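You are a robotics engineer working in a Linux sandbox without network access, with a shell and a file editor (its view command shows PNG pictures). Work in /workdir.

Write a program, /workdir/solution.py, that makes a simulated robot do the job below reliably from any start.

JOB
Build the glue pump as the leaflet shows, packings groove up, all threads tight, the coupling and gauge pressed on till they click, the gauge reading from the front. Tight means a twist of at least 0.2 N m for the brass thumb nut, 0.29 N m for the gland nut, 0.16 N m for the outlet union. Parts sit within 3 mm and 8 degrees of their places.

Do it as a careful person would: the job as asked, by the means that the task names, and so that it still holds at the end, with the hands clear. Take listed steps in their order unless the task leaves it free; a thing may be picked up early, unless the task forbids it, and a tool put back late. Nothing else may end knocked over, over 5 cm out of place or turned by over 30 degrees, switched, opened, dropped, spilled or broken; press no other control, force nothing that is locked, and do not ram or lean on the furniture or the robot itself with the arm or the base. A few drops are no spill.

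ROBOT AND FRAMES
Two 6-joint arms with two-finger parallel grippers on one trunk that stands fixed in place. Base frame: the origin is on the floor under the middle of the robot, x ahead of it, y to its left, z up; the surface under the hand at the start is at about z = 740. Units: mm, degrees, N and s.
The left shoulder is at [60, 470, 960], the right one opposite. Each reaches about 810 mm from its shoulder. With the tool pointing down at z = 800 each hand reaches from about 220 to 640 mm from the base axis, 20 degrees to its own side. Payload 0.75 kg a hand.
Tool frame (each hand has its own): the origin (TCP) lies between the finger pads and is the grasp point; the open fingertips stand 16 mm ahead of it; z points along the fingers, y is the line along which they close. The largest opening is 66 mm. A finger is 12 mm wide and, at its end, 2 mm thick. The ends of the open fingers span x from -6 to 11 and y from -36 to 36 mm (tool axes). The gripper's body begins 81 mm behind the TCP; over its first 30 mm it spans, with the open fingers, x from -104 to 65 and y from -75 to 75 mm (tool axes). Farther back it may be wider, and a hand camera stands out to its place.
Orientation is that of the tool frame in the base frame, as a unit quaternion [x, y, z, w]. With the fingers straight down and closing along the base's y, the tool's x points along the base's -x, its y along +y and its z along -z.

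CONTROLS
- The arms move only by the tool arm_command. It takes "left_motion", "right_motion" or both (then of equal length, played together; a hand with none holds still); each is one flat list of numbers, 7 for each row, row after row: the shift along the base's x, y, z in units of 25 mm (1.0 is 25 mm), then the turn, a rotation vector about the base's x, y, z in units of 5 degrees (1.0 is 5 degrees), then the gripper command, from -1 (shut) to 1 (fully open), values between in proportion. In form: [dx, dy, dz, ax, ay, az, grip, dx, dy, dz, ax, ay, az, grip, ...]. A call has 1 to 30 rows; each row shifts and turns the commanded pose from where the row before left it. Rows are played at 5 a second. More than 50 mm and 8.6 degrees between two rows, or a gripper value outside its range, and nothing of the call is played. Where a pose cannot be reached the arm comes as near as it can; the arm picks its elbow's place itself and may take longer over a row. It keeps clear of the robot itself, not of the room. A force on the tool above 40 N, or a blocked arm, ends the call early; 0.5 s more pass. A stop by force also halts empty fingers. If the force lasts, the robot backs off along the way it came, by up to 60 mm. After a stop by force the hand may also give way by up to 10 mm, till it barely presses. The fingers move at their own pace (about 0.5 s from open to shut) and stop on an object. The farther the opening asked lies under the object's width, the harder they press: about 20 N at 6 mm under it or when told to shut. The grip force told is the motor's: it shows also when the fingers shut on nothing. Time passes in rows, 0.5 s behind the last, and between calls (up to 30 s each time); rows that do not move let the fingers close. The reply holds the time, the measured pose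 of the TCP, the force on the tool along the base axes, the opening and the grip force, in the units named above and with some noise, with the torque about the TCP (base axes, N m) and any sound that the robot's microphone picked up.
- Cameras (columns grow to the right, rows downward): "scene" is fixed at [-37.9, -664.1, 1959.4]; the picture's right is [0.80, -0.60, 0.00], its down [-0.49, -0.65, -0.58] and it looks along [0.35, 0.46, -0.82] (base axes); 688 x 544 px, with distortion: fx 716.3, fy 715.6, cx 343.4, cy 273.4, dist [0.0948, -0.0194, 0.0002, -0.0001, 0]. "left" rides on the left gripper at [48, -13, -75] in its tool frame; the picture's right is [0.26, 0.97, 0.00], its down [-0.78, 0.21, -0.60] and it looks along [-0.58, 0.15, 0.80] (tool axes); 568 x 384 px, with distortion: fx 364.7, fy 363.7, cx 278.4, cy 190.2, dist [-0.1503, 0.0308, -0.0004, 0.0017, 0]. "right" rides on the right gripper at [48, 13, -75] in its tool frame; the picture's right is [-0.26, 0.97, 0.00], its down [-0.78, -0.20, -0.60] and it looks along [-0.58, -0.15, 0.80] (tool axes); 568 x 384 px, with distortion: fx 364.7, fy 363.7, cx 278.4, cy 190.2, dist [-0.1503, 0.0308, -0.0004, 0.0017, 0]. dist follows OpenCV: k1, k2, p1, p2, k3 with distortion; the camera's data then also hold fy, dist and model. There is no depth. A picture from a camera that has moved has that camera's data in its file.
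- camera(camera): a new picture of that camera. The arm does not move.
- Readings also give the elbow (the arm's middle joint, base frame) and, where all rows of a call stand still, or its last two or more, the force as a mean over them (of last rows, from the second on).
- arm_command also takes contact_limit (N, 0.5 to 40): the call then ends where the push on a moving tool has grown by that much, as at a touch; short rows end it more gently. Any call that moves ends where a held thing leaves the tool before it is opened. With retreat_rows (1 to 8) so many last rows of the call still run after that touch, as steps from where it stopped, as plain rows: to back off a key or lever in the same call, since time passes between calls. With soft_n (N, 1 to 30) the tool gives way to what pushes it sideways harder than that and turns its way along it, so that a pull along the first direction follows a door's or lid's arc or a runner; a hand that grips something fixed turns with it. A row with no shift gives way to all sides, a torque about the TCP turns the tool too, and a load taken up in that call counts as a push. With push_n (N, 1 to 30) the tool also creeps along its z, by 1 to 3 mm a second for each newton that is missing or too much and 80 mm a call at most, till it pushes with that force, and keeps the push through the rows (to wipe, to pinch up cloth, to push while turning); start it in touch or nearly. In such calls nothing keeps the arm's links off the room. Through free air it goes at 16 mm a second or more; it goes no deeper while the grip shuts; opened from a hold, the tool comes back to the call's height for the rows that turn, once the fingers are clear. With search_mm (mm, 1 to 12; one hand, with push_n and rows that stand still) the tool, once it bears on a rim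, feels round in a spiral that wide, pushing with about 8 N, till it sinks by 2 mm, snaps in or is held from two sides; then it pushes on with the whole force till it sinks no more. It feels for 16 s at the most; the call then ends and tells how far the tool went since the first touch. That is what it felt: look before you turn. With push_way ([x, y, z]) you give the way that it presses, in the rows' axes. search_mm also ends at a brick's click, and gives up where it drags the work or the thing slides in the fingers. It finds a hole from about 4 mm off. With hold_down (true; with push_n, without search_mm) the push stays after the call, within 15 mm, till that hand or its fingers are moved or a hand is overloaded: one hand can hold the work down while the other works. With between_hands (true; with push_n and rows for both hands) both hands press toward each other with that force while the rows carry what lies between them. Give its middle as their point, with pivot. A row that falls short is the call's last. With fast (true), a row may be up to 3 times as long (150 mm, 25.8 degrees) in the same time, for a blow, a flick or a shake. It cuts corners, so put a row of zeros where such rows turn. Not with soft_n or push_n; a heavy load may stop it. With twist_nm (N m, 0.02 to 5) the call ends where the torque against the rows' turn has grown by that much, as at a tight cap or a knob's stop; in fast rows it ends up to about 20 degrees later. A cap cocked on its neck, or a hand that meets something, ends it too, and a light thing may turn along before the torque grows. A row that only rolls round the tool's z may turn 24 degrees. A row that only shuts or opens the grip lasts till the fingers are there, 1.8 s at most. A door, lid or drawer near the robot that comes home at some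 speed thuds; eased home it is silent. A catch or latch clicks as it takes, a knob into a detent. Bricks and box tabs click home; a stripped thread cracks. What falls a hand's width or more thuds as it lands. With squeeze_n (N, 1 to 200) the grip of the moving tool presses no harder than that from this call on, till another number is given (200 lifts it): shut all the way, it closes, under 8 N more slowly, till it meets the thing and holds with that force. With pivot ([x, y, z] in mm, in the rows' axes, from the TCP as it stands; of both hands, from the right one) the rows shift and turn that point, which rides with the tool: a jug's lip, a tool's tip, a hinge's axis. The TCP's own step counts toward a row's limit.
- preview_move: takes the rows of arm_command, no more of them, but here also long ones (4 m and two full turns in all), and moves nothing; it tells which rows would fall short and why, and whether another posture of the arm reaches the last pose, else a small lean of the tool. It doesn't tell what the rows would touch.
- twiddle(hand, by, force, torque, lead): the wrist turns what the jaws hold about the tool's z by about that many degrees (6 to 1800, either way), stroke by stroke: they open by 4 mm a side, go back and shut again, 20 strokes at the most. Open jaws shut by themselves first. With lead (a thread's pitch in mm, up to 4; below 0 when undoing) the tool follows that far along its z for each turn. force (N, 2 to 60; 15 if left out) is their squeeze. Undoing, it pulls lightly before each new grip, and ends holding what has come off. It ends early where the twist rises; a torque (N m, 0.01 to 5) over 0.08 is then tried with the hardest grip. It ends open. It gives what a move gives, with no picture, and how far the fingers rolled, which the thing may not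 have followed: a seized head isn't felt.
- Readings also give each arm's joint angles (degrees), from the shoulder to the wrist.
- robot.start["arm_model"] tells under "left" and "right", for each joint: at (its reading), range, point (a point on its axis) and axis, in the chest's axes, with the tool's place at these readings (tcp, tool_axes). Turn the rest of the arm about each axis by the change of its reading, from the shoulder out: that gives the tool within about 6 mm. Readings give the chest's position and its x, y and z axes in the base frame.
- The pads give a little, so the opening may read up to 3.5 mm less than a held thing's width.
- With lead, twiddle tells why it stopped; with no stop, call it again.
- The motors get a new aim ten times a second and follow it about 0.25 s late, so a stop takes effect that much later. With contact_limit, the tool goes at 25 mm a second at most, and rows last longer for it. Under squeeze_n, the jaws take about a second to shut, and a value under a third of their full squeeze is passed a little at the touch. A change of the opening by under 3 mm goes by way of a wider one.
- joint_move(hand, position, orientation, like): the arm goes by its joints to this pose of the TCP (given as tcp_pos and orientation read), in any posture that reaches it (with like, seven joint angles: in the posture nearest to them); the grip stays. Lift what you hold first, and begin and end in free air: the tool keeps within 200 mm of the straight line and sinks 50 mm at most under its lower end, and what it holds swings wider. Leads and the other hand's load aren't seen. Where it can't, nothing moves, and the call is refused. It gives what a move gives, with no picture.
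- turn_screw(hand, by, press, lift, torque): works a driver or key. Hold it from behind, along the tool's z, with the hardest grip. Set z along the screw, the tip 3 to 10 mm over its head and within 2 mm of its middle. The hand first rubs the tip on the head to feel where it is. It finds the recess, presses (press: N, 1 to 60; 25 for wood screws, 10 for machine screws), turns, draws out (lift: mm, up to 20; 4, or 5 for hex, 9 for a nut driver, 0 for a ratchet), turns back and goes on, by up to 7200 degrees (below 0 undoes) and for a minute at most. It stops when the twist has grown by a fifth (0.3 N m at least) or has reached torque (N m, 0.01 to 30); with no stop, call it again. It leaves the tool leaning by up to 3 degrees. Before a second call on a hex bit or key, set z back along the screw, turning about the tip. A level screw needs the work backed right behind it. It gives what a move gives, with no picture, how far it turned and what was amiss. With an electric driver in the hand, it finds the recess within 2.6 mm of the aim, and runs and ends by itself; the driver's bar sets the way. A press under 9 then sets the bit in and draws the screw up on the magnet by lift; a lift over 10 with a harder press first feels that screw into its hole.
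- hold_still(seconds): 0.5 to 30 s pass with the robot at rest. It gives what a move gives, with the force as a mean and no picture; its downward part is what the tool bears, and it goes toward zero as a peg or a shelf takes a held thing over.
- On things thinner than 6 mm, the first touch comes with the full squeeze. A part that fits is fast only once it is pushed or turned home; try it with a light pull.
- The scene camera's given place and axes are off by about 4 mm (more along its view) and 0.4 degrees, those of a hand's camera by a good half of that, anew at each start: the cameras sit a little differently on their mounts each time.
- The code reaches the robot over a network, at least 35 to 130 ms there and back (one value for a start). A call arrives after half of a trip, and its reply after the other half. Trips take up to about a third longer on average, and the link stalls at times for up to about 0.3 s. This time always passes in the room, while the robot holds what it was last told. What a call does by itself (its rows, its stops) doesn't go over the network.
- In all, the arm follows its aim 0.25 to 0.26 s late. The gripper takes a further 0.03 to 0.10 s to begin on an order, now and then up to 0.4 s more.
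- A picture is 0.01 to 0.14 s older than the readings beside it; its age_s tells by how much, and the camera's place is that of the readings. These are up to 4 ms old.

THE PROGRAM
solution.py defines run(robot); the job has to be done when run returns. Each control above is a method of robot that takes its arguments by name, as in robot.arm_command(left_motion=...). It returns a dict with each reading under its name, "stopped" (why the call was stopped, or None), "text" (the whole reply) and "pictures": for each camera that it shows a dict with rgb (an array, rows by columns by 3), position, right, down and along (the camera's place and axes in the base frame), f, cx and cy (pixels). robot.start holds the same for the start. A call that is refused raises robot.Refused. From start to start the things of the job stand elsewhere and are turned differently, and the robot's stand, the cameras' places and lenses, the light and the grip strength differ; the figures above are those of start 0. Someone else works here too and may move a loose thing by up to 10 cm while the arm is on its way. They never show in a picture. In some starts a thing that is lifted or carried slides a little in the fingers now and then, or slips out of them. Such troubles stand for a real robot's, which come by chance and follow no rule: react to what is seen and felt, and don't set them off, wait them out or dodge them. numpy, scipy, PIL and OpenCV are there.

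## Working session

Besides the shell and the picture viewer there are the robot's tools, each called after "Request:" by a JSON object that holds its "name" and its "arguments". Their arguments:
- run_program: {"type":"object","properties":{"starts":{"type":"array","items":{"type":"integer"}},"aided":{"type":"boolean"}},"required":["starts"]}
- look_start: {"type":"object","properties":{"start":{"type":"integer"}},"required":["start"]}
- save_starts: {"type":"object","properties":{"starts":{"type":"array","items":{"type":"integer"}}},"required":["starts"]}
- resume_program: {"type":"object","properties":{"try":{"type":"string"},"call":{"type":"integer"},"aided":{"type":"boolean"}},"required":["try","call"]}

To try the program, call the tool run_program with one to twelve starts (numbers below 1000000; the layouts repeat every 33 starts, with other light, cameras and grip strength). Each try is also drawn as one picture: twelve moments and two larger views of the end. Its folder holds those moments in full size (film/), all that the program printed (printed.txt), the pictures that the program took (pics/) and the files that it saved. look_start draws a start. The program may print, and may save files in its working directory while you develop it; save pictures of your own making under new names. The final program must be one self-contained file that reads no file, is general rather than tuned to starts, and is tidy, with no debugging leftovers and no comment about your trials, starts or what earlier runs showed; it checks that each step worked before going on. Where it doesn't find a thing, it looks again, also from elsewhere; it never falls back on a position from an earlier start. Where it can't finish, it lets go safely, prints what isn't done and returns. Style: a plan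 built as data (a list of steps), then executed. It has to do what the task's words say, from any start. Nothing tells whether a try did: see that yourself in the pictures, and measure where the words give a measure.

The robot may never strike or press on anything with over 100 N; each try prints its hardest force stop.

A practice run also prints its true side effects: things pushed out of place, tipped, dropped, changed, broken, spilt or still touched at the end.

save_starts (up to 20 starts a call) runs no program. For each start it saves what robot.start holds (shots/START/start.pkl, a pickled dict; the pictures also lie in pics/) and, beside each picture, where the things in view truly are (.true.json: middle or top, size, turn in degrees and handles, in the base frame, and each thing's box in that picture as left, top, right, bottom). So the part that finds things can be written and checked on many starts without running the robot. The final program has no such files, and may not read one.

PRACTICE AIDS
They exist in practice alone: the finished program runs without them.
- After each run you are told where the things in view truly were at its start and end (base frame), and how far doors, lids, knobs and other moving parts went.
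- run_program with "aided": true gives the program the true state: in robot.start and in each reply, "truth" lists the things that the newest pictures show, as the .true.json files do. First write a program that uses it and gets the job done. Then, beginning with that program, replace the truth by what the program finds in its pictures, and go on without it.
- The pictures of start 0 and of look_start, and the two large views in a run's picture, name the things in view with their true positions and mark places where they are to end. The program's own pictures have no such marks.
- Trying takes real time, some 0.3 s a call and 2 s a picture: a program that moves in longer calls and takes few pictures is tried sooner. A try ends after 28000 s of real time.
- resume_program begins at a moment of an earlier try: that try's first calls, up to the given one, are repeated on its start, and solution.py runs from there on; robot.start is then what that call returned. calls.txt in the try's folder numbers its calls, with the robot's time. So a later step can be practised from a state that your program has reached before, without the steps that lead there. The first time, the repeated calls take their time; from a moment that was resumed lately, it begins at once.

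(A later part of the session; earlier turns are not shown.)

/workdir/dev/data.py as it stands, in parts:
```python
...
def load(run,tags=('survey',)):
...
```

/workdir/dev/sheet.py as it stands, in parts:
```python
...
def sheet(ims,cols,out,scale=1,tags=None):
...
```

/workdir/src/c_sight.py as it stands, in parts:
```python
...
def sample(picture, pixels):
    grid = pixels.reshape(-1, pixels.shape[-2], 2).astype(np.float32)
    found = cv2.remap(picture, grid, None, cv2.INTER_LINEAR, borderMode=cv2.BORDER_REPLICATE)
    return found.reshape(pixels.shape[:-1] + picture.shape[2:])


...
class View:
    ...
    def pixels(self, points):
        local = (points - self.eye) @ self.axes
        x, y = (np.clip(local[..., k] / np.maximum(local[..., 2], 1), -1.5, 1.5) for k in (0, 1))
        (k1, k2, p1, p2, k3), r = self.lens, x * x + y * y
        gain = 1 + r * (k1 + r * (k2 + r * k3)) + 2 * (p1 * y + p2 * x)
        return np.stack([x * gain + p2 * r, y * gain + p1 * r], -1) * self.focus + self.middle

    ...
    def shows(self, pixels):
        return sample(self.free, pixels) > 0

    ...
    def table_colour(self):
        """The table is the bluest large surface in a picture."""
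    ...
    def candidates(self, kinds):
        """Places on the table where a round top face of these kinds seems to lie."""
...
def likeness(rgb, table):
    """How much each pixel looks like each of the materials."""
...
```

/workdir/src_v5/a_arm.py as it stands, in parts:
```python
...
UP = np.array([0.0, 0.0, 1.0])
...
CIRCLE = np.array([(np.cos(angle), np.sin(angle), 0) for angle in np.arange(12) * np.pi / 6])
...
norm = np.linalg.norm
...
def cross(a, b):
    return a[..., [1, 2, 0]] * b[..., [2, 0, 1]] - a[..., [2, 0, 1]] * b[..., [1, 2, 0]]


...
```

```bash
cd /workdir; sed -n 1,260p src/f_job.py
```

```text
from e_hands import *


# ------------------------------------------------------------------ the job

# at: the part's place in the foot's frame. entries: the heights of its underside at which it starts onto something.
# release: the height at which the fingers leave it. thread: its turns, and the twist that counts as tight.
Step = namedtuple("Step", "kind at entries release put_on fasten thread", defaults=[None, None])

PLAN = [
    Step(SEAT, (0, 0, 20), [26], 22.5, "seat"),
    Step(LARGE_BALL, (0, 0, 30.5), [36], 32, "lay"),
    Step(CAGE, (0, 0, 28), [49, 36], 28, "seat"),
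    Step(CYLINDER, (0, 0, 20), [62], 20, "seat"),
    Step(GASKET, (0, 0, 82), [96], 92.5, "hook", "tamp"),
    Step(PISTON, (0, 0, 61.5), [96], 61.5, "seat"),
    Step(CASTING, (0, 0, 90), [162, 115], 90, "seat"),
    *[Step(NUT, (x, y, 107.3), [121], 114.5, "slide", "tighten", (6, 0.2)) for x, y, _ in CORNERS],
    Step(RING, (0, 0, 107), [162], 138, "slide"),
    Step(BLUE, (0, 0, 115), [162], 138, "slide"),
    Step(WHITE, (0, 0, 123), [162], 138, "slide"),
    Step(BLUE, (0, 0, 131), [162], 138, "slide"),
    Step(GLAND, (0, 0, 123), [162], 129, "slide", "tighten", (4, 0.29)),
    Step(COUPLING, (0, 0, 151.5), [162], 155, "slide", "press"),
    Step(SMALL_BALL, (*BOSS_AT[:2], 30), [34], 32.5, "lay"),
    Step(UNION, (*BOSS_AT[:2], 20.5), [44, 34], 25, "slide", "tighten", (3, 0.16)),
    Step(GAUGE, (*NIPPLE_AT[:2], 26), [38], 30, "slide", "press"),
]
SUNKEN = RING, BLUE, WHITE
ATTEMPTS = 9
FOOT_SHIFT = 44

# The bearings of the hand at the start and the end of a stroke round a part.
Stroke = namedtuple("Stroke", "arm lean first last")


class Job(Hands):
    """Builds the pump, step by step."""

    # placed: the present step's part, once it is on the pump. lost_at: where it got away. turned: how far it is screwed on.
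    placed, lost_at, turned = None, None, 0.0

    def place_of(self, step, height):
        return Body(step.kind, self.world.pump.point(*step.at[:2], height), self.world.pump.axes)

    def level(self, point):
        """How far a point lies above the underside of the pump's foot, as that was last seen."""
        return point[2] - self.world.pump.base[2]

    def height(self):
        """The level of the held part's underside."""
        return self.level(self.active.rates(self.load.held.base)[0])

    def see_pump(self, view, others, near):
        """Learns from the picture where the pump stands, going most by what is near a point; tells how well it was seen."""
        pump = self.world.pump
        whole = view.fit(Body(pump.kind, [*pump.base[:2], TABLE], pump.axes), others, 7, (3, 3, 1.5, 0.01, 0.01, 0.8))
        seen = view.fit(whole, others, 0, (1, 1, 0.3, 0.01, 0.01, 0.3), near=near)
        note("pump", view, seen, *others, whole=whole.support, local=seen.base - whole.base, moved=seen.base - pump.base, yaw=wrap(seen.heading() - pump.heading()))
        if max(whole.support, seen.support) > 0.28 - 0.01 * self.failures:
            pump.base, pump.axes = seen.base, spin(seen.heading())
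            return True
        return False

    def carry_out(self, step):
        pump, self.mirages, self.setbacks = self.world.pump, [], []
        for self.failures in range(ATTEMPTS):
            try:
                if self.failures:
                    self.recover(step)
                if not self.placed:
                    self.put_on(step)
                if step.fasten:
                    getattr(self, step.fasten)(step)
                self.inspect(step)
                break
            except Trouble as trouble:
                self.note_setback(step.kind, trouble)
        else:
            raise Impasse(f"{ATTEMPTS} attempts at the {step.kind.name} failed")
        self.world.parts.remove(self.placed)
        pump.kind, self.placed = pump_of([*pump.kind.pieces, (step.kind, step.at)]), None

    def note_setback(self, kind, trouble):
        print(f"{kind.name}: {trouble}")
        note("TROUBLE", why=trouble)
        if self.active:
            self.setbacks.append((self.active, *self.active.pose()))

    def recover(self, step):
        """Frees the hand. A part that is rightly held for its place stays in it, but is gripped anew every other time."""
        place = self.place_of(step, step.release).base
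        if self.load and self.active.is_empty():
            at = self.active.rates(self.load.held.base)[0]
            if norm((at - place)[:2]) < 8 and self.height() < step.entries[0] + 10 * (step.kind not in SUNKEN):
                self.leave_on_pump(step)
            else:
                self.lost_at = at
        self.back_off()
        if self.load:
            move = self.load.move
            if self.failures % 2 and norm(move.where.base - place) < 15 and move.grip.holds(self.active.opening):
                return self.turn_load(step.entries[0] + 30 - step.release)
            self.put_aside()
        if self.lost_at is None or self.failures > 1:
            self.find_pump()
            if self.placed:
                self.placed.base[:2] = self.place_of(step, 0).base[:2]

    # ---------------------------------------------------------- getting the foot within reach

    def overreach(self, shift):
        """How far beyond easy reach the farthest place on the pump would lie, were that shifted so."""
        return max(min(norm((self.place_of(step, 0).base + shift - arm.shoulder)[:2]) for arm in self.arms)
                   - 590 - min(norm(step.at[:2]) * 0.6, 45) for step in PLAN)

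    def draw_nearer(self):
        """Draws the foot a little toward the arms, by a stud, if they would have to work on it at full stretch."""
        world, pump = self.world, self.world.pump
        own, others = pump.columns(), pillars_of(self.bodies(pump))

        def drawbacks(shift):
            gap = min((world.from_plate(others[:, :3] - shift) - others[:, 2]).min(),
                      (world.distances(world.from_clutter, own[:, :3] + shift) - own[:, 2]).min() + 12)
            return max(self.overreach(shift), 0) + norm(shift) / 10 + max(20 - gap, 0) ** 2 / 4 + 1e3 * (gap < 8)

        if self.overreach(0) < 30:
            return
        shifts = [spin(bearing)[:, 0] * length for bearing in BEARINGS for length in range(0, FOOT_SHIFT + 1, 4)]
        goal = pump.point(*PLATE_MIDDLE) + min(shifts, key=drawbacks)
        for self.failures in range(4):
            try:
                if self.failures:
                    self.back_off()
                    self.find_pump()
                shift = goal - pump.point(*PLATE_MIDDLE)
                note("draw", shift=shift, over=self.overreach(0), to=self.overreach(shift), yaw=pump.heading())
                if norm(shift) < 5 or self.failures == 3:
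                    return
                self.drag(shift)
            except Trouble as trouble:
                self.note_setback(FOOT, trouble)

    def drag(self, goal):
        """Takes a stud, the handiest that has far to go, to where it would be with the foot at goal."""
        pump, grip, choices = self.world.pump, Grip(13, 42, 20, x=2), []
        for at in CORNERS:
            stud, end = (Body(STUD, foot.point(*at), foot.axes) for foot in (pump, goal))
            cost, arm, axes = self.best_hold(grip, (stud, self.bodies()), (end, [goal, *self.bodies(pump)]))
            choices.append((cost - 3 * norm(end.base - stud.base), arm, axes, at))
        cost, arm, axes, at = min(choices, key=lambda choice: choice[0])
        stud = Body(STUD, pump.point(*at))
        self.see_pump(self.look_at(arm, stud, axes), [], (stud.mark(), 110))
        stud.base[:2] = pump.point(*at)[:2]
        self.reach_round(arm, stud, grip, axes)
        self.close_on(arm, stud, grip)
        (position, axes), turning = arm.pose(), spin(wrap(goal.heading() - pump.heading()))
        end, axes = np.r_[goal.point(*at)[:2], stud.base[2]] + turning @ (position - stud.base), turning @ axes
        arm.go(arm.line(end, axes, 5), learn=False)
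        lag = (end - arm.pose()[0]) * [1, 1, 0]
        note("drag1", lag=lag, F=arm.reply[arm.name + "_contact_force"], T=arm.reply[arm.name + "_wrist_torque"], rot=turn_between(arm.pose()[1], axes))
        arm.go(arm.line(end + lag * min(1, 12 / norm(lag)), axes, 4), learn=False)
        note("dragged", cost=cost, lag=end - arm.pose()[0], arm=arm.name, lean=lean_of(axes), at=at, went=arm.pose()[0] - position, F=arm.reply[arm.name + "_contact_force"], op=arm.opening)
        arm.relax()
        pump.base, pump.axes = goal.base + (arm.pose()[0] - end) * [1, 1, 0], goal.axes
        self.open_off(arm, stud, grip)

    # ---------------------------------------------------------- putting a part on

    def put_on(self, step):
        if not self.load:
            goal = self.place_of(step, step.release)
            parts, lost = [part for part in self.world.parts if part.kind is step.kind], self.lost_at is not None
            if lost or not parts:
                parts, self.lost_at = [self.search_for(step.kind, self.lost_at if lost else goal.base, FALLEN * lost)], None
            self.fetch(min(parts, key=lambda part: norm(part.base - goal.base)), goal, step.entries[0] + 30 - step.release)
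        self.heard.clear()
        getattr(self, step.put_on)(step, self.aim(step))
        self.leave_on_pump(step)
        self.let_go()

    def leave_on_pump(self, step):
        self.placed, self.turned = self.place_of(step, step.release if step.fasten else step.at[2]), 0.0
        self.world.parts.append(self.placed)

    def aim(self, step):
        """Shows the held part and its place to the camera together; tells the axes that hold it upright."""
        pump, axes, held = self.world.pump, self.load.move.put, self.load.held
        entry, level = self.place_of(step, step.entries[0]).base, spin(bearing_of(axes))
        near, position = (entry, max(32, step.kind.radius + 16)), entry - axes @ held.base
        poses = [(position + level @ [x, y, z], axes, 1 - norm([x, y, z - 26]) / 200)
                 for x in (-50, -32, -16, -4, 8, 22) for y in range(-40, 41, 10) for z in (15, 26, 50)]

        def worth(view, others):
            points = view.edges(pump, others, 8, near)[0]
            return 8 * np.sqrt(np.exp(-2 * (norm(points - entry, axis=1) / near[1]) ** 2).sum())

        view = self.look_from(self.active, poses, pump, worth, position + 12 * UP)
        if not self.see_pump(view, [self.see_held(view)], near):
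            raise Trouble("its place is not to be seen")
        axes = turn(np.degrees(cross(axes @ held.axes[:, 2], UP))) @ axes
        return spin(wrap(pump.heading() - heading(axes @ held.axes[:, 0]), step.kind.period)) @ axes if step.kind.period else axes

    def lay(self, step, axes):
        """Lowers a ball into its hollow."""
        arm, point, end = self.active, self.load.held.base, self.place_of(step, step.release).base
        arm.go(arm.line(end + 12 * UP - axes @ point, axes, 15))
        arm.trim(point, end, 0.6)
        arm.descend(point, end)
        note("laid", **lab_where(self, end))
        if self.height() > step.release + 5:
            raise Trouble("it did not come down into its hollow")
        arm.relax()

    def sink_onto(self, entry, axes, depth, hover=4):
        """Lines the held part up just over entry, and lets it sink that far past it."""
        arm, point, level = self.active, self.load.held.base, self.level(entry)
        if self.height() > level + 14 or norm((arm.rates(point)[0] - entry)[:2]) > 5:
            arm.go(arm.line(entry + (hover + 7) * UP - axes @ point, axes, 15))
        if self.height() > level + 1:
            arm.descend(point, arm.above(point, entry, hover))
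            arm.trim(point, entry, 0.4, arc=True)
        note("hover", **lab_where(self, entry))
        arm.sink(max(self.height() - level + depth, 1), point)
        note("sunk", **lab_where(self, entry))

    def jiggle(self, goal, level, widths):
        """Presses the held part lightly down and lets it circle round goal, till it has sunk to that level."""
        arm, point, kind = self.active, self.load.held.base, self.load.held.kind
        for width in widths:
            if self.height() > level:
                arm.push(point, goal, 2 if kind in SUNKEN else 3)
                arm.wiggle(point, goal, width, 2.8 * width * (kind is CASTING))
                note("wiggled", **lab_where(self, goal))
        return self.height() <= level

    def slide(self, step, axes):
        """Slides the held part on, down to where the fingers leave it."""
        arm, point, end = self.active, self.load.held.base, self.place_of(step, step.release).base
        for level in step.entries:
            entry = self.place_of(step, level).base
            depth, widths = (6.5, (1.1, 1.4, 1.7, 2)) if step.kind is CASTING else (3.5, (1.1, 1.6, 1.6))
            self.sink_onto(entry, axes, depth + 2.5)
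            if not self.jiggle(entry, max(level - depth, step.at[2] + 3.2), widths):
                raise Trouble("it did not go on")
        if self.height() > step.release + 2:
            arm.go(arm.line(end - axes @ point, axes, 5), learn=False)
            note("down", **lab_where(self, end))
        if step.fasten and self.height() > step.release + 3:
            self.settle(end)
        if step.put_on == "slide" and self.height() > step.release + (12 if step.kind in SUNKEN else 5 + self.failures):
            raise Trouble("it stuck on its way down")

    def settle(self, end):
        """Pushes the held part lightly down, and jiggles it if it is still high; tells how high it then was."""
        self.active.push(self.load.held.base, end, 4)
        note("push", **lab_where(self, end))
        self.jiggle(end, self.level(end) + 2, [1.1])
        height = self.height()
        self.active.relax()
```

```bash
cd /workdir; sed -n 260,510p src/f_job.py; cat dev/stub.py dev/lab.py dev/build.py
```

```text
        self.active.relax()
        return height

    def seat(self, step, axes):
        """Slides the held part on till it stands firmly."""
        self.slide(step, axes)
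        if self.settle(self.place_of(step, step.release).base) > step.release + 3 + 1.5 * self.failures:
            raise Trouble("it did not go right down")

    def hook(self, step, axes):
        """Hooks the far side of a ring over a rim, and then draws the held side over it."""
        arm, point, rim, out = self.active, self.load.held.base, self.place_of(step, step.entries[0]).base, axes[:, 1]
        steep, flat = (turn(cross(UP, out) * tilt) @ axes for tilt in (10, 4))
        arm.go(arm.line(rim + 3 * out + 12 * UP - steep @ point, steep, 15))
        arm.trim(point, rim + 3 * out, 0.6)
        arm.descend(point, rim + 3 * out + 0.5 * UP)
        note("hover", **lab_where(self, rim))
        for height, turned in (0.5, steep), (-6, flat):
            arm.go(arm.line(rim - 3 * out + height * UP - turned @ point, turned, 2.5), learn=False)
            note("hook", out=out, **lab_where(self, rim))
        if not self.jiggle(rim - 2 * out, self.level(rim) - 3.5, [1.1]) and self.height() > self.level(rim) + 1 + self.failures:
            raise Trouble("it did not go over the rim")
        arm.relax()

    # ---------------------------------------------------------- checking it

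    def poses_on_pump(self, step):
        """The ways in which the part may have come to lie on the pump."""
        lowest = step.release - 3 if step.kind in SUNKEN else step.at[2]
        poses = [pose for level in np.arange(lowest, step.release + 14, 3) for pose in self.place_of(step, level).swivelled(24)]
        if step.kind is GASKET:
            poses += [Body(GASKET, self.place_of(step, level).base + aside * way, turn(tilt * cross(UP, way)))
                      for tilt, level, aside in ((9, 86, 0), (16, 89, 0.7), (22, 92, 2.7), (6, 95, 0)) for way in CIRCLE]
        return poses

    def find_on_pump(self, step, arm, axes):
        """The part that was left on the pump, as a close picture shows it."""
        part, pump, sunken = self.placed, self.world.pump, step.kind in SUNKEN
        level = self.level(part.base)
        doubt = {GASKET: (2, 2, 3, 6, 6, 1), GAUGE: (2, 2, 2, 2, 2, 1)}.get(step.kind, (0.7, 0.7, 3, 3, 3, 2))
        for swerve in 0, 70, -70:
            if swerve > 0:
                self.find_pump()
                part.base = self.place_of(step, level).base
            view = self.look_at(arm, self.place_of(step, step.release) if sunken else part, spin(swerve) @ axes)
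            self.see_pump(view, [part], (part.mark(), 75))
            part.base = self.place_of(step, level).base
            fits = [view.fit(pose, [pump], 3 * (step.kind is GAUGE), doubt) for pose in self.poses_on_pump(step)]
            seen = max(fits, key=lambda fit: fit.support + 0.1 * (abs(fit.base[2] - part.base[2]) < 3 and step.kind is not GASKET))
            if step.kind is GAUGE:
                self.world.find_heading(seen, [view])
            note("inspect", view, seen, pump, d=seen.base - self.place_of(step, step.at[2]).base, tilt=seen.tilt(), yaw=wrap(seen.heading() - pump.heading()), all=lab_fits(fits[:9], step), truth=lab_truth(self.robot, seen))
            if sunken:
                return seen if seen.support > 0.62 and view.has_colour(seen) else self.place_of(step, step.at[2])
            if seen.support > (0.48 if step.kind.ball else 0.34) - 0.01 * self.failures:
                return seen
        if self.turned < 360:
            self.world.parts.remove(part)
            self.placed, self.lost_at = None, part.base
        raise Trouble("it is not to be seen in its place")

    def inspect(self, step):
        """Looks whether the part sits right; if not, a part that is not made fast will be taken off again."""
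        seen, kind = self.find_on_pump(step, self.active, self.active.pose()[1]), step.kind
        high = self.level(seen.base) - step.at[2] - (10 if kind is GASKET else 6 if kind.ball or kind is GAUGE else 3.5)
        askew = abs(wrap(seen.heading() - self.world.pump.heading(), kind.period)) - 3.5 if kind.period else 0
        if max(high, askew) > self.failures / 2:
            self.placed.base, self.placed.axes = seen.base, spin(seen.heading())
            if not step.fasten:
                self.placed = None
            raise Trouble("it sits too high" if high > askew else "it is turned askew")

    # ---------------------------------------------------------- making it fast

    def tamp(self, step):
        """Pushes the high side of a ring outward and down, till all of it lies below the rim that it is hooked over."""
        grip = Grip(0, 0, 3)
        for depth in 0, 2, 4, 6:
            seen = self.find_on_pump(step, self.active, self.active.pose()[1])
            out, rim = spin(heading(-seen.axes[:, 2]))[:, 0], self.place_of(step, step.entries[0]).base
            spot = Body(GASKET, seen.base + turn(-seen.tilt() * cross(UP, out)) @ (25 * out + 8 * UP))
            if spot.base[2] < rim[2] + 3:
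                return
            if norm((seen.base - rim)[:2]) > 6:
                break
            _, arm, axes = self.best_hold(grip, (spot, self.bodies(self.placed)))
            self.reach_round(arm, spot, grip, axes)
            position, axes = arm.pose()
            arm.go(arm.line(position + 3 * out + (rim[2] - spot.base[2] - 1 - depth) * UP, axes, 2), learn=False)
            note("tamp", arm=arm.name, lean=lean_of(axes), out=out, top=spot.base - rim, went=arm.pose()[0] - position, F=arm.reply[arm.name + "_contact_force"])
            arm.relax()
            arm.lift(18, 9, learn=False)
        self.placed.base, self.placed = seen.base, None
        raise Trouble("it stays cocked on the rim")

    def plan_strokes(self):
        """The widest stroke that a hand, as upright as may be, can make round the part on the pump."""
        grip, choices = self.turning_grip(3), []
        for lean in LEANS:
            if choices and min(choice[0] for choice in choices) < lean ** 2 / 40 + 20:
                break
            for arm in self.arms:
                costs = self.awkwardness(arm, lean, self.placed, grip, self.bodies(), BEARINGS, 25) + 8 * (arm is not self.active)
                choices += [(np.roll(costs, -index)[:count + 1].max() + 300 / count + lean ** 2 / 40, Stroke(arm, lean, last + STRIDE * count, last))
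                            for index, last in enumerate(BEARINGS) for count in range(3, 19)]
        cost, stroke = min(choices, key=lambda choice: choice[0])
        note("strokes", cost=cost, arm=stroke.arm.name, lean=stroke.lean, first=stroke.first, last=stroke.last)
        if cost > 900:
            raise Trouble("no hand gets round it")
        return stroke

    def turning_grip(self, x):
        grip = GRIPS[self.placed.kind]
        return Grip(grip.width, grip.height - 0.5, 10, x=x)

    def take_hold(self, step, stroke, grip, ahead=0.0):
        """Looks at the part on the pump and brings the open fingers round it, near the middle of the stroke."""
        middle, part = (stroke.first + stroke.last) / 2, self.placed
        seen = self.find_on_pump(step, stroke.arm, hand_axes(middle, stroke.lean))
        part.base[:2], part.axes = seen.base[:2], spin(seen.heading())
        self.reach_round(stroke.arm, part, grip, hand_axes(middle + ahead, stroke.lean))
        return seen

    @staticmethod
    def bearing(stroke):
        middle = (stroke.first + stroke.last) / 2
        return middle + wrap(bearing_of(stroke.arm.pose()[1]) - middle)

    def circle(self, stroke, grip, end, stride):
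        """Motor angles that take the hand round the part's axis to that bearing."""
        path, start = [stroke.arm.joints], self.bearing(stroke)
        for bearing in np.linspace(start, end, int(abs(end - start) / stride) + 2):
            axes = hand_axes(bearing, stroke.lean)
            path.append(stroke.arm.solve(grip.tool_at(self.placed, axes), axes, path[-1]))
        return np.array(path[1:])

    def centre(self, arm):
        """Shut fingers tell where the part's axis lies between them."""
        position, axes = arm.pose()
        self.placed.base[:2] += axes[:2, 1] * ((position + TIPS * axes[:, 2] - self.placed.base)[:2] @ axes[:2, 1])

    @staticmethod
    def resists(arm, path, twist):
        """Runs along the path; tells whether that twist ended the move."""
        try:
            arm.go(path, learn=False, twist_nm=twist)
        except Stopped as stop:
            if "torque" not in str(stop):
                raise
            return True
        return False

    def tighten(self, step):
        """Screws the part down, and on till it withstands more than the twist that is asked for."""
        stroke, tight = self.plan_strokes(), step.thread[1]
        for misses in range(4):
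            self.run_down(step, stroke, max(0.6 * tight, 0.1) + 0.025 * misses)
            if self.prove(step, stroke) > tight * (1.12 - 0.04 * min(misses + self.failures, 3)):
                return
        raise Trouble("it did not come tight")

    def run_down(self, step, stroke, twist):
        """Turns the part stroke by stroke, till the twist rises."""
        arm, part, grip, whole = stroke.arm, self.placed, self.turning_grip(2.5), 360 * step.thread[0]
        descent = (step.release - step.at[2]) / whole
        seen = self.take_hold(step, stroke, grip)
        self.turned = min(self.turned, whole, max((step.release + 2.5 - self.level(seen.base)) / descent, 0))
        while True:
            self.close_on(arm, part, grip)
            self.centre(arm)
            start, stopped = self.bearing(stroke), False
            if self.turned + start - stroke.last < whole - 30:
                arm.go(self.circle(stroke, grip, stroke.last, 14)[1:], learn=False, fast=True)
            else:
                stopped = self.resists(arm, self.circle(stroke, grip, stroke.last, 7)[1:], twist)
            self.centre(arm)
            self.turned += start - self.bearing(stroke)
            part.base[2] = self.place_of(step, max(step.release - descent * self.turned, step.at[2])).base[2]
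            note("stroke", turned=self.turned, stopped=stopped, op=arm.opening, d=arm.pose()[0] - grip.tool_at(part, arm.pose()[1]), c=part.base - seen.base, tw=arm.reply[arm.name + "_wrist_torque"][2])
            if stopped or self.turned > whole + 720:
                return self.open_off(arm, part, grip)
            arm.set_grip(grip.open)
            arm.regain_aim()
            arm.go(self.circle(stroke, grip, stroke.first, 22)[1:], fast=True)

    def prove(self, step, stroke):
        """Turns the part on in short steps, in the best grip, for as long as the twist grows; tells how much it withstood."""
        arm, part, grip, enough = stroke.arm, self.placed, self.turning_grip(4), 1.5 * step.thread[1]
        self.take_hold(step, stroke, grip, 15)
        start, twists = self.bearing(stroke), [0.05]
        while True:
            self.close_on(arm, part, grip)
            self.centre(arm)
            before = max(twists)
            for joints in self.circle(stroke, grip, start - 30, 4)[1:]:
                arm.go([joints], learn=False)
                twists.append(arm.twist())
                if twists[-1] > enough:
                    break
            note("prove", rolled=start - self.bearing(stroke), op=arm.opening, fr=arm.friction[5], tw=np.round(twists[-8:], 2).tolist())
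            arm.relax()
            if not before + 0.015 < max(twists) <= enough:
                self.open_off(arm, part, grip)
                return max(twists)
            arm.set_grip(grip.open)
            arm.go(self.circle(stroke, grip, start, 8)[1:], learn=False)

    def clicked(self):
        return [word for word in self.heard if word in ("snap", "pop")][-1:] == ["snap"]

    def press(self, step):
        """Turns the part to its heading and presses it on, harder and harder, till it is heard to click."""
        if self.clicked() and not self.failures:
            return
        stroke, part, grip = self.plan_strokes(), self.placed, self.turning_grip(4)
        arm, seen = stroke.arm, self.take_hold(step, stroke, grip)
        self.close_on(arm, part, grip)
        askew = wrap(seen.heading() - self.world.pump.heading()) if step.kind.period else 0
        if abs(askew) > 2:
            arm.go(self.circle(stroke, grip, np.clip(self.bearing(stroke) - askew, stroke.last, stroke.first), 3)[1:], learn=False)
        position, axes = arm.pose()
        point = (part.base - position) @ axes * [1, 0, 1]
        for force in [-3] * bool(self.failures) + [4, 7, 10, 14, 18, 23]:
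            if not self.clicked():
                arm.push(point, position + axes @ point, force)
                note("press", force=force, d=arm.rates(point)[0] - part.base, heard=list(self.heard))
        arm.relax()
        self.open_off(arm, part, grip)
        if not self.clicked():
            raise Trouble("no click was heard")
        part.base = self.place_of(step, step.at[2]).base


def run(robot):
    job, left = Job(robot), list(PLAN)
    try:
        job.survey()
        job.draw_nearer()
        while left:
            job.carry_out(left[0])
            del left[0]
            note("DONE", state=job)
        print("The pump is built.")
    except (Trouble, Impasse) as reason:
        print(f"Stopping: {reason}. Not done: " + ", ".join(step.kind.name for step in left))
    job.withdraw()
import sys; sys.path[:0]=['/workdir/dev','/workdir/src']
import lab
def run(robot): lab.run_all(robot)
"""development harness: notes, overlays, checkpoints"""
import sys,pickle,time,builtins,os; sys.path[:0]=['/workdir/dev','/workdir/src']
import numpy as np,cv2
np.set_printoptions(suppress=True,precision=1,linewidth=200,floatmode='fixed')
LOG=[]; N=[0]
class Rec:
    def __init__(s,robot): s._r=robot; s.start=robot.start; s.Refused=robot.Refused; s.n=0; s.last=None; s.log=[]
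    def __getattr__(s,n):
        if n.startswith('__'): raise AttributeError(n)
        f=getattr(s._r,n)
        def g(**kw):
            r=f(**kw); s.n+=1; s.last=r
            if 'truth' in r: s.truth=r['truth']
            t=r['text']; extra=[l for l in t.split('\n') if not any(l.startswith(k) for k in('clock','left_','right_','chest'))]
            with open('replies.txt','a') as o: o.write(f"{s.n} {n} {({k:v for k,v in kw.items() if 'motion' not in k})} t={r.get('clock')} {' | '.join(extra) if n!='camera' else ''}\n")
            return r
        return g
ROBOT=[None]
def fmt(v): return f'{v:.2f}' if isinstance(v,(float,np.floating)) else str(v)
def lab_truth(robot,goal):
    return ' '.join(f"{t['name'].split()[-1]}({t['centre'][0]:.0f},{t['centre'][1]:.0f},{t['centre'][2]-740:.0f} t{t['tilt']} y{t['yaw']:.0f})" for t in getattr(robot,'truth',[]) if NAMES.get(t['name'])==goal.kind.name and np.linalg.norm(np.array(t['centre'][:2])-goal.base[:2])<25)
NAMES={'pump foot':'pump foot','ceramic valve seat':'valve seat','large steel ball':'large ball','brass ball cage':'ball cage','pump cylinder':'cylinder','orange gasket':'gasket','pump piston':'piston','top casting':'top casting','support ring':'support ring','blue packing':'blue packing','white packing':'white packing','small steel ball':'small ball','brass thumb nut':'thumb nut','gland nut':'gland nut','red rod coupling':'coupling','outlet union':'outlet union','pressure gauge':'gauge'}
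builtins.lab_truth=lab_truth
def lab_where(job,at):
    a=job.active; return dict(d=a.rates(job.load.held.base)[0]-at,F=np.array(a.reply[a.name+'_contact_force']),op=a.opening)
builtins.lab_where=lab_where
builtins.lab_fits=lambda fits,step:' '.join(f"{f.support:.2f}@{f.base[2]-740-step.at[2]:.0f}" for f in fits)
def note(tag,view=None,*bodies,**kw):
    if 'state' in kw:
        job=kw['state']; k=len(job.world.pump.kind.pieces)-6
        with open(f'cp_{k}.pkl','wb') as f: P(f).dump((ROBOT[0].n,job))
        kw=dict(step=k,clock=job.active.reply['clock'] if job.active else 0)
    s=f"{ROBOT[0].n if ROBOT[0] else ''} {tag} "+' '.join(f'[{b.kind.name} {b.base} s{b.support:.2f} v{b.shown:.2f}]' for b in bodies)+' '+' '.join(f'{k}={fmt(v)}' for k,v in kw.items())
    if view is not None:
        N[0]+=1; s+=f' #{N[0]}'; sc=1.5; W=np.array([567,383]); im=cv2.resize(np.ascontiguousarray(view.rgb[::-1,::-1,::-1]),None,fx=sc,fy=sc,interpolation=cv2.INTER_CUBIC)
        for b in bodies:
            for p in view.edges(b,[o for o in bodies if o is not b],5)[1]: cv2.circle(im,tuple(((W-p+.5)*sc*16-8).astype(int).tolist()),12,(255,0,255),-1,cv2.LINE_AA,4)
        os.makedirs('ov',exist_ok=True); cv2.putText(im,f'{N[0]} {tag}',(5,20),0,.7,(0,255,255),2); cv2.imwrite(f'ov/{N[0]:03d}.jpg',im)
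        r=view.arm.robot; view.arm.robot=None
        pickle.dump((tag,view,[(b.kind.name,b.base,b.axes) for b in bodies]),open(f'ov/{N[0]:03d}.pkl','wb')); view.arm.robot=r
    with open('notes.txt','a') as o: o.write(s+'\n')
builtins.note=note
import b_shapes
KINDS={k.name:k for k in vars(b_shapes).values() if isinstance(k,b_shapes.Kind)}
class P(pickle.Pickler):
    def persistent_id(s,o):
        if isinstance(o,Rec): return 'robot'
        if isinstance(o,b_shapes.Kind) and KINDS.get(o.name) is o: return o.name
        if isinstance(o,np.ndarray) and o.shape[:2]==(384,568): return 'none'
class U(pickle.Unpickler):
    def persistent_load(s,i): return ROBOT[0] if i=='robot' else None if i=='none' else KINDS[i]
def save(name,state):
    with open(f'cp_{name}.pkl','wb') as f: P(f).dump((ROBOT[0].n,state))
    note('checkpoint '+str(name))
def restore(path):
    n,state=U(open(path,'rb')).load()
    if ROBOT[0]: ROBOT[0].n=n
    return state
def begin(robot): ROBOT[0]=Rec(robot); return ROBOT[0]
import a_arm
_follow=a_arm.Arm.go
def follow(self,path,*a,**kw):
    q0=self.joints.copy(); a0=self.aim.copy(); r=_follow(self,path,*a,**kw)
    with open('follow.txt','a') as o: o.write(f"{ROBOT[0].n if ROBOT[0] else 0} {self.name[0]} n{len(path)} "+' '.join(k+'='+','.join(f'{x:.2f}' for x in v) for k,v in dict(want=path[-1]-q0,daim=self.aim-a0,got=self.joints-q0,lead=self.aim-self.joints,sag=self.sag,fr=self.friction,q=self.joints).items())+'\n')
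    return r
a_arm.Arm.go=follow
def run_all(robot,plan=None):
    import f_job,traceback
    job=f_job.Job(begin(robot)); left=list(plan or f_job.PLAN); job.survey()
    while left:
        try: job.carry_out(left[0]); del left[0]; note("DONE",state=job)
        except Exception as e:
            print('IMPASSE',left[0].kind.name,repr(e)); note('IMPASSE',why=e)
            if not isinstance(e,(f_job.Trouble,f_job.Impasse)): traceback.print_exc(file=sys.stdout)
            left=left[max(1,len(left)-3):]; job.withdraw(); job.placed=job.lost_at=None
    job.withdraw(); print('end')
"""joins src/*.py into one self-contained file"""
import re,glob,sys,ast
HEAD='''"""Builds the glue pump: surveys the table with the hand cameras, then works through PLAN, checking each step."""
import copy
import re
from collections import namedtuple
from functools import lru_cache, partial
from itertools import product

import cv2
import numpy as np
from scipy import fft, ndimage, special
from scipy.optimize import linear_sum_assignment
from scipy.spatial import ConvexHull
from scipy.spatial.transform import Rotation
'''
out=[]
for f in sorted(glob.glob('/workdir/src/[a-z]_*.py')):
    lines=[l for l in open(f).read().split('\n') if not re.match(r'(import|from) ',l) and not l.strip().startswith('note(')]
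    out.append('\n'.join(lines).strip('\n'))
text=HEAD+'\n'+'\n\n\n'.join(out)+'\n'
assert 'lab_' not in text and 'note(' not in text and 'truth' not in text
ast.parse(text); open(sys.argv[1] if len(sys.argv)>1 else '/workdir/tmp/built.py','w').write(text); print(text.count('\n'),'lines')
```

```bash
cd /workdir; diff src_v5/c_sight.py src/c_sight.py; diff src_v5/b_shapes.py src/b_shapes.py; cat tmp/g5.py tmp/g6.py tmp/sv.py tmp/g3.py tmp/g2.py tmp/g1.py
```

```text
234,236c234,237
<         field, soft = edge_field(flat) * free[..., None], np.exp(-0.3 * k * k)
<         edges = soft * (fft.rfft2(field[..., 1]) * np.sin(2 * angle) - fft.rfft2(field[..., 0]) * np.cos(2 * angle))
<         tints = {name: soft * fft.rfft2(like * free) for name, like in likeness(flat, self.table_colour()).items()}
---
>         field, soft = edge_field(flat), np.exp(-0.3 * k * k)
>         edges = soft * (fft.rfft2(field[..., 1] * free) * np.sin(2 * angle) - fft.rfft2(field[..., 0] * free) * np.cos(2 * angle))
>         maps = {name: soft * fft.rfft2(like * free) for name, like in likeness(flat, self.table_colour()).items()}
>         maps["mottled"] = soft * fft.rfft2(norm(field, axis=2) ** 2 * free)
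240,244c241,252
<             radii = [r * grow / scale * k for r in (inner, outer) if r]
<             rings = fft.irfft2(edges * sum(special.j0(x) - 2 * special.j1(x) / x for x in radii)) / len(radii)
<             tint = fft.irfft2(tints[kind.colour] * special.j0((inner + outer) / 2 * grow / scale * k))
<             around = fft.irfft2(tints[kind.ground[0]] * special.j0(kind.ground[1] * grow / scale * k))
<             score = rings * (0.15 + 0.85 * tint) * np.clip(around / (0.85 if kind.ball else 0.6) + 0.1, 0, 1)
---
> 
>             def round_about(name, *radii):
>                 return fft.irfft2(maps[name] * sum(special.j0(r * grow / scale * k) for r in radii)) / len(radii)
> 
>             score = np.clip(round_about(*kind.ground) / (0.85 if kind.ball else 0.6) + 0.1, 0, 1)
>             if kind.ball:
>                 score *= round_about("mottled", 0.5 * outer, outer, outer) * np.clip(1.1 - 4 * round_about("mottled", outer + 8, outer + 11), 0, 1)
>                 score *= round_about(kind.colour, outer / 2)
>             else:
>                 radii = [r * grow / scale * k for r in (inner, outer) if r]
>                 score *= fft.irfft2(edges * sum(special.j0(x) - 2 * special.j1(x) / x for x in radii)) / len(radii)
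>                 score *= 0.15 + 0.85 * round_about(kind.colour, (inner + outer) / 2)
267,268c275
<             "bright": within(light / (cv2.medianBlur(rgb[..., 1].astype(np.uint8), 31) + 1.0) * table[1], 1.08, 9, 0.15)
<             * within(blue, -0.3, 0.1),
---
>             "mirror": within(red, -0.2, 0.35) * within(blue, -0.32, 0.15),
169,170c169,170
< LARGE_BALL = Kind("large ball", "bright", (13, 0, 6.8), ball=9.5)
< SMALL_BALL = Kind("small ball", "bright", (9.6, 0, 5), ball=7)
---
> LARGE_BALL = Kind("large ball", "mirror", (13, 0, 6.8), ball=9.5)
> SMALL_BALL = Kind("small ball", "mirror", (9.6, 0, 5), ball=7)
from sv import *
data=pickle.load(open('tmp/balls.pkl','rb')); tiles=[]; rows=[]
for d,balls,views,T in data:
    out=[]
    for name,b in balls.items():
        k=lab.KINDS[name]; ms=[]
        for v in views[:10]:
            c=v.pixels((b+k.ball*UP)[None]+k.ball*1.2*CIRCLE)
            if v.shows(c).all():
                cand=[(s,g) for s,g in v.candidates([k]) if norm(g.base-b)<7]; f=v.fit(Body(k,b),reach=2,doubt=(5,5,4,1,1,1))
                ms.append(f'{cand[0][0] if cand else 0:.2f}*{f.support:.2f}')
                if not cand and len(tiles)<120:
                    im=cv2.getRectSubPix(v.rgb,(50,50),tuple(map(float,c.mean(0)))); im=cv2.resize(im[::-1,::-1,::-1].copy(),(110,110),interpolation=cv2.INTER_CUBIC); cv2.putText(im,f'{d[1:3]}.{d[9:]}{name[0]} {f.support:.2f}',(2,12),0,.4,(0,255,255),1); tiles.append(im)
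        out.append(name[0]+' '+' '.join(ms))
    print(d,' | '.join(out),flush=True)
sheet(tiles,15,'tmp/a.jpg')
from sv import *
data=pickle.load(open('tmp/balls.pkl','rb')); tiles=[]; rows=[]
for d,balls,views,T in data[int(sys.argv[1])::2]:
    res={n:[] for n in balls}; false=[]
    for v in views:
        cands=[(s,g,v.fit(g,reach=2,doubt=(5,5,4,1,1,1))) for s,g in v.candidates([LARGE_BALL,SMALL_BALL])]
        for name,b in balls.items():
            k=lab.KINDS[name]
            if v.shows(v.pixels((b+k.ball*UP)[None]+k.ball*1.2*CIRCLE)).all():
                near=[(s*f.support,g.kind is k) for s,g,f in cands if norm(g.base-b)<7]
                res[name].append('%.2f/%.2f'%tuple(max([m for m,o in near if o==w],default=0) for w in (1,0)))
        for s,g,f in cands:
            if all(norm(g.base-b)>12 for b in balls.values()) and s*f.support>.12:
                t=min(T,key=lambda t:norm(g.base[:2]-t[1][:2])); false.append(f'{g.kind.name[0]}{s*f.support:.2f}@'+(t[0].split()[-1] if norm(g.base[:2]-t[1][:2])<35 else str(g.base[:2].round().astype(int).tolist()).replace(' ','')))
    print(d[1:],' | '.join(n[0]+' '+' '.join(r) for n,r in res.items()),'F',' '.join(sorted(false,key=lambda s:s[1:],reverse=True)[:6]),flush=True)
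from g1 import *
import json,os
KIND={n:lab.KINDS[k] for n,k in lab.NAMES.items()}
def things(s):
    T={}
    for f in glob.glob(f'/workdir/shots/{s%33}/pics/*.true.json'):
        d=json.load(open(f))
        for t in (d if isinstance(d,list) else d['things']): T[t['name'],round(t['centre'][0]/4),round(t['centre'][1]/4)]=t
    return list(T.values())
def surveys(pat='03[368]*'):
    for d in sorted(glob.glob('/workdir/runs/'+pat)):
        if not os.path.exists(d+'/cp_1.pkl'): continue
        job=lab.restore(d+'/cp_1.pkl'); arms={a.name:a for a in job.arms}; views=[]
        for f in sorted(glob.glob(d+'/pics/0[0-4]?_*.png')):
            n,h=os.path.basename(f)[:-4].split('_')
            if 0<int(n)<=45 and len(views)<20:
                p=json.load(open(f[:-4]+'.json')); p={k:np.array(v) if isinstance(v,list) else v for k,v in p.items()}; p['rgb']=cv2.imread(f)[:,:,::-1].copy()
                a=arms[h]; a.opening=66.; hand=camera_axes(p)@a.mount[1].T; a.joints=a.solve(p['position']-hand@a.mount[0],hand); views.append(View(a,p))
        yield d.split('/')[-1],int(d.split('start')[1]),job,views
from g1 import *
for n in 114,115,116,117,119:
    t,v,bs=pickle.load(open(f'runs/038_start23/ov/{n:03d}.pkl','rb'))
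    near=lambda b:norm(b.base[:2]-[322,254])<20
    print(n,[(b.kind.name,round(s,2),b.base[:2],round(v.fit(b,reach=2,doubt=(5,5,4,1,1,1)).support,2)) for s,b in v.candidates([*LOOSE,FOOT]) if near(b)],[(s.kind.name,round(s.merit,2)) for s in sightings_in(v,[*LOOSE,FOOT]) if norm(s.place()[:2]-[322,254])<20],v.fit(Body(SMALL_BALL,[322,254,740]),reach=10).support, v.table_colour())
from g1 import *
for kind in LARGE_BALL,SMALL_BALL:
  last=None
  for d,n,l,v,bs in cases(kind,'pick','03[368]*'):
    mv=np.array(re.search(r'moved=\[(.*?)\]',l)[1].split(),float); b=Body(kind,bs[0][1]-mv)
    a=v.fit(b,reach=8); fits=[a]+[v.fit(Body(kind,b.base+o),reach=2) for o in np.vstack([4*CIRCLE[::2],[0,0,0]])]+[v.fit(Body(kind,a.base+o),reach=1.5) for o in 4.5*CIRCLE[::2]]
    f=max(fits,key=lambda f:f.support)
    if norm(f.base-a.base)>0.7 or a.support<.5: print(d,n,f'{a.support:.2f} -> {f.support:.2f}',f.base-a.base,f.base[:2],l.split('truth=')[1][:20],np.round([q.support for q in fits],2).tolist())
import sys,glob,pickle,re,time; sys.path[:0]=['/workdir/dev','/workdir/src']
import lab; from f_job import *
from sheet import sheet
def overlay(view,bodies,txt='',size=150):
    im=cv2.resize(np.ascontiguousarray(view.rgb[::-1,::-1,::-1]),None,fx=2,fy=2,interpolation=cv2.INTER_CUBIC); W=np.array([567,383])
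    b=bodies[0]
    for p in view.edges(b,bodies[1:],4)[1]: cv2.circle(im,tuple(((W-p+.5)*2*16-8).astype(int).tolist()),16,(255,0,255),-1,cv2.LINE_AA,4)
    c=((W-view.pixels(b.middle()))*2).astype(int); im=cv2.getRectSubPix(im,(size*2+60,size*2+60),(float(c[0]),float(c[1]))); cv2.putText(im,txt,(5,20),0,.55,(0,255,255),2); return im
def cases(kind,tag,pat='03[3-6]*'):
    for d in sorted(glob.glob('/workdir/runs/'+pat)):
        try: L=open(d+'/notes.txt').read().split('\n')
        except: continue
        for l in L:
            if re.match(rf'\d+ {tag} \[{kind.name} ',l):
                n=int(l.split('#')[-1]); t,v,bs=pickle.load(open(f'{d}/ov/{n:03d}.pkl','rb')); yield d.split('/')[-1],n,l,v,bs
def pump_at(k,base,axes): return Body(pump_of([*FOOT.pieces,*[(s.kind,s.at) for s in PLAN[:k]]]),base,axes)
if __name__=='__main__':
  ims=[]
  for d,n,l,v,bs in cases(GASKET,'inspect'):
    pump=pump_at(4,*bs[1][1:]); t0=time.time(); fits=[]
    for tilt,level,count in (0,82,1),(0,88,1),(0,96,1),(9,86,12),(16,89,12),(22,92,12),(6,95,12):
        for a in np.arange(count)*360/count:
            fits.append(v.fit(Body(GASKET,pump.point(0,0,level)+spin(a)[:,0]*max(tilt-14,0)/3,turn(spin(a)[:,1]*tilt)),[pump],doubt=(2,2,3,6,6,1)))
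    def orange(b):
        pts=b.base+(25*CIRCLE+8*UP)@b.axes.T; pts=np.vstack([pts,b.base+(25*CIRCLE@spin(15)+8*UP)@b.axes.T]); px=v.pixels(pts); ok=v.shows(px)&~pump.blocks(pts+.004*(v.eye-pts),v.eye)
        return likeness(sample(v.picture,px),v.table_colour())['orange'][ok].mean()
    fits.sort(key=lambda f:-f.support)
    print(d,l.split('truth=')[1],' | '.join(f"s{f.support:.2f} o{orange(f):.2f} z{f.middle()[2]-pump.base[2]:.0f} t{f.tilt():.0f} h{heading(-f.axes[:,2]):.0f}" for f in fits[:1]+[max(fits,key=lambda f:f.support*orange(f))]),round(time.time()-t0,1))
    f=fits[0]; ims.append(overlay(v,[f,pump],d[4:]+' '+l.split('truth=')[1][-18:]))
  sheet(ims,5,'/workdir/tmp/a.jpg',1)
```

```bash
cd /workdir; cp src/c_sight.py tmp/c_sight_mottled.py; cp src_v5/c_sight.py src_v5/b_shapes.py src/; cat > tmp/g7.py <<'E'
from sv import *
import c_sight
data=pickle.load(open('tmp/balls.pkl','rb'))
def parts(v,kind,at):
    # the three factors at a place
    z,inner,outer=kind.face; c=at+z*UP
    ang=np.linspace(0,2*np.pi,36,endpoint=False); C=np.c_[np.cos(ang),np.sin(ang),0*ang]
    like=likeness(v.picture,v.table_colour())
    best=(0,)
    for dx in np.arange(-3,3.1,.75):
      for dy in np.arange(-3,3.1,.75):
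        p=c+[dx,dy,0]; px=v.pixels(p+outer*C); t=v.pixels(p+outer*C+.1*cross(UP,C))-px; t/=norm(t,axis=1)[:,None]; n=t[:,::-1]*[-1,1]
        r=(sample(v.field,px)*np.c_[n[:,0]**2-n[:,1]**2,2*n.prod(1)]).sum(1).mean()
        if r>best[0]: best=(r,sample(like['bright'],v.pixels(p+outer/2*C)).mean(),sample(like['table'],v.pixels(p+(outer+8)*C)).mean())
    return best
tiles=[]
for d,balls,views,T in data[int(sys.argv[1])::2]:
    for name,b in balls.items():
        k=lab.KINDS[name]
        for v in views:
            c=v.pixels((b+k.ball*UP)[None]+k.ball*1.2*CIRCLE)
            if v.shows(c).all() and norm(b-v.eye)<450:
                cand=[(s,g) for s,g in v.candidates([k]) if norm(g.base-b)<7]
                if not cand:
                    f=parts(v,k,b); print(d,name,round(norm(b-v.eye)),np.round(f,2).tolist(),flush=True)
                    im=cv2.getRectSubPix(v.rgb,(50,50),tuple(map(float,c.mean(0)))); im=cv2.resize(im[::-1,::-1,::-1].copy(),(150,150),interpolation=cv2.INTER_CUBIC); cv2.putText(im,' '.join('%.2f'%x for x in f),(2,12),0,.4,(0,255,255),1); tiles.append(im)
pickle.dump(tiles,open(f'tmp/t{sys.argv[1]}.pkl','wb'))
E
export OMP_NUM_THREADS=1; (python3 tmp/g7.py 0 > tmp/o0.txt & python3 tmp/g7.py 1 > tmp/o1.txt; wait); cat tmp/o0.txt tmp/o1.txt | awk '{print $1,$2}' | uniq -c | tr '\n' ';'; python3 -c "
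import sys,pickle; sys.path[:0]=['dev']; from sheet import sheet
sheet(pickle.load(open('tmp/t0.pkl','rb'))+pickle.load(open('tmp/t1.pkl','rb')),11,'tmp/a.jpg')"
```

```text
      2 033_start24 large;      2 033_start24 small;      1 033_start28 large;      2 036_start26 small;      1 036_start51 small;      2 036_start6 small;      1 038_start17 small;      2 038_start23 small;      1 038_start29 small;      1 036_start1 large;      1 036_start1 small;      2 036_start16 small;      2 036_start57 small;      1 038_start49 small;
```

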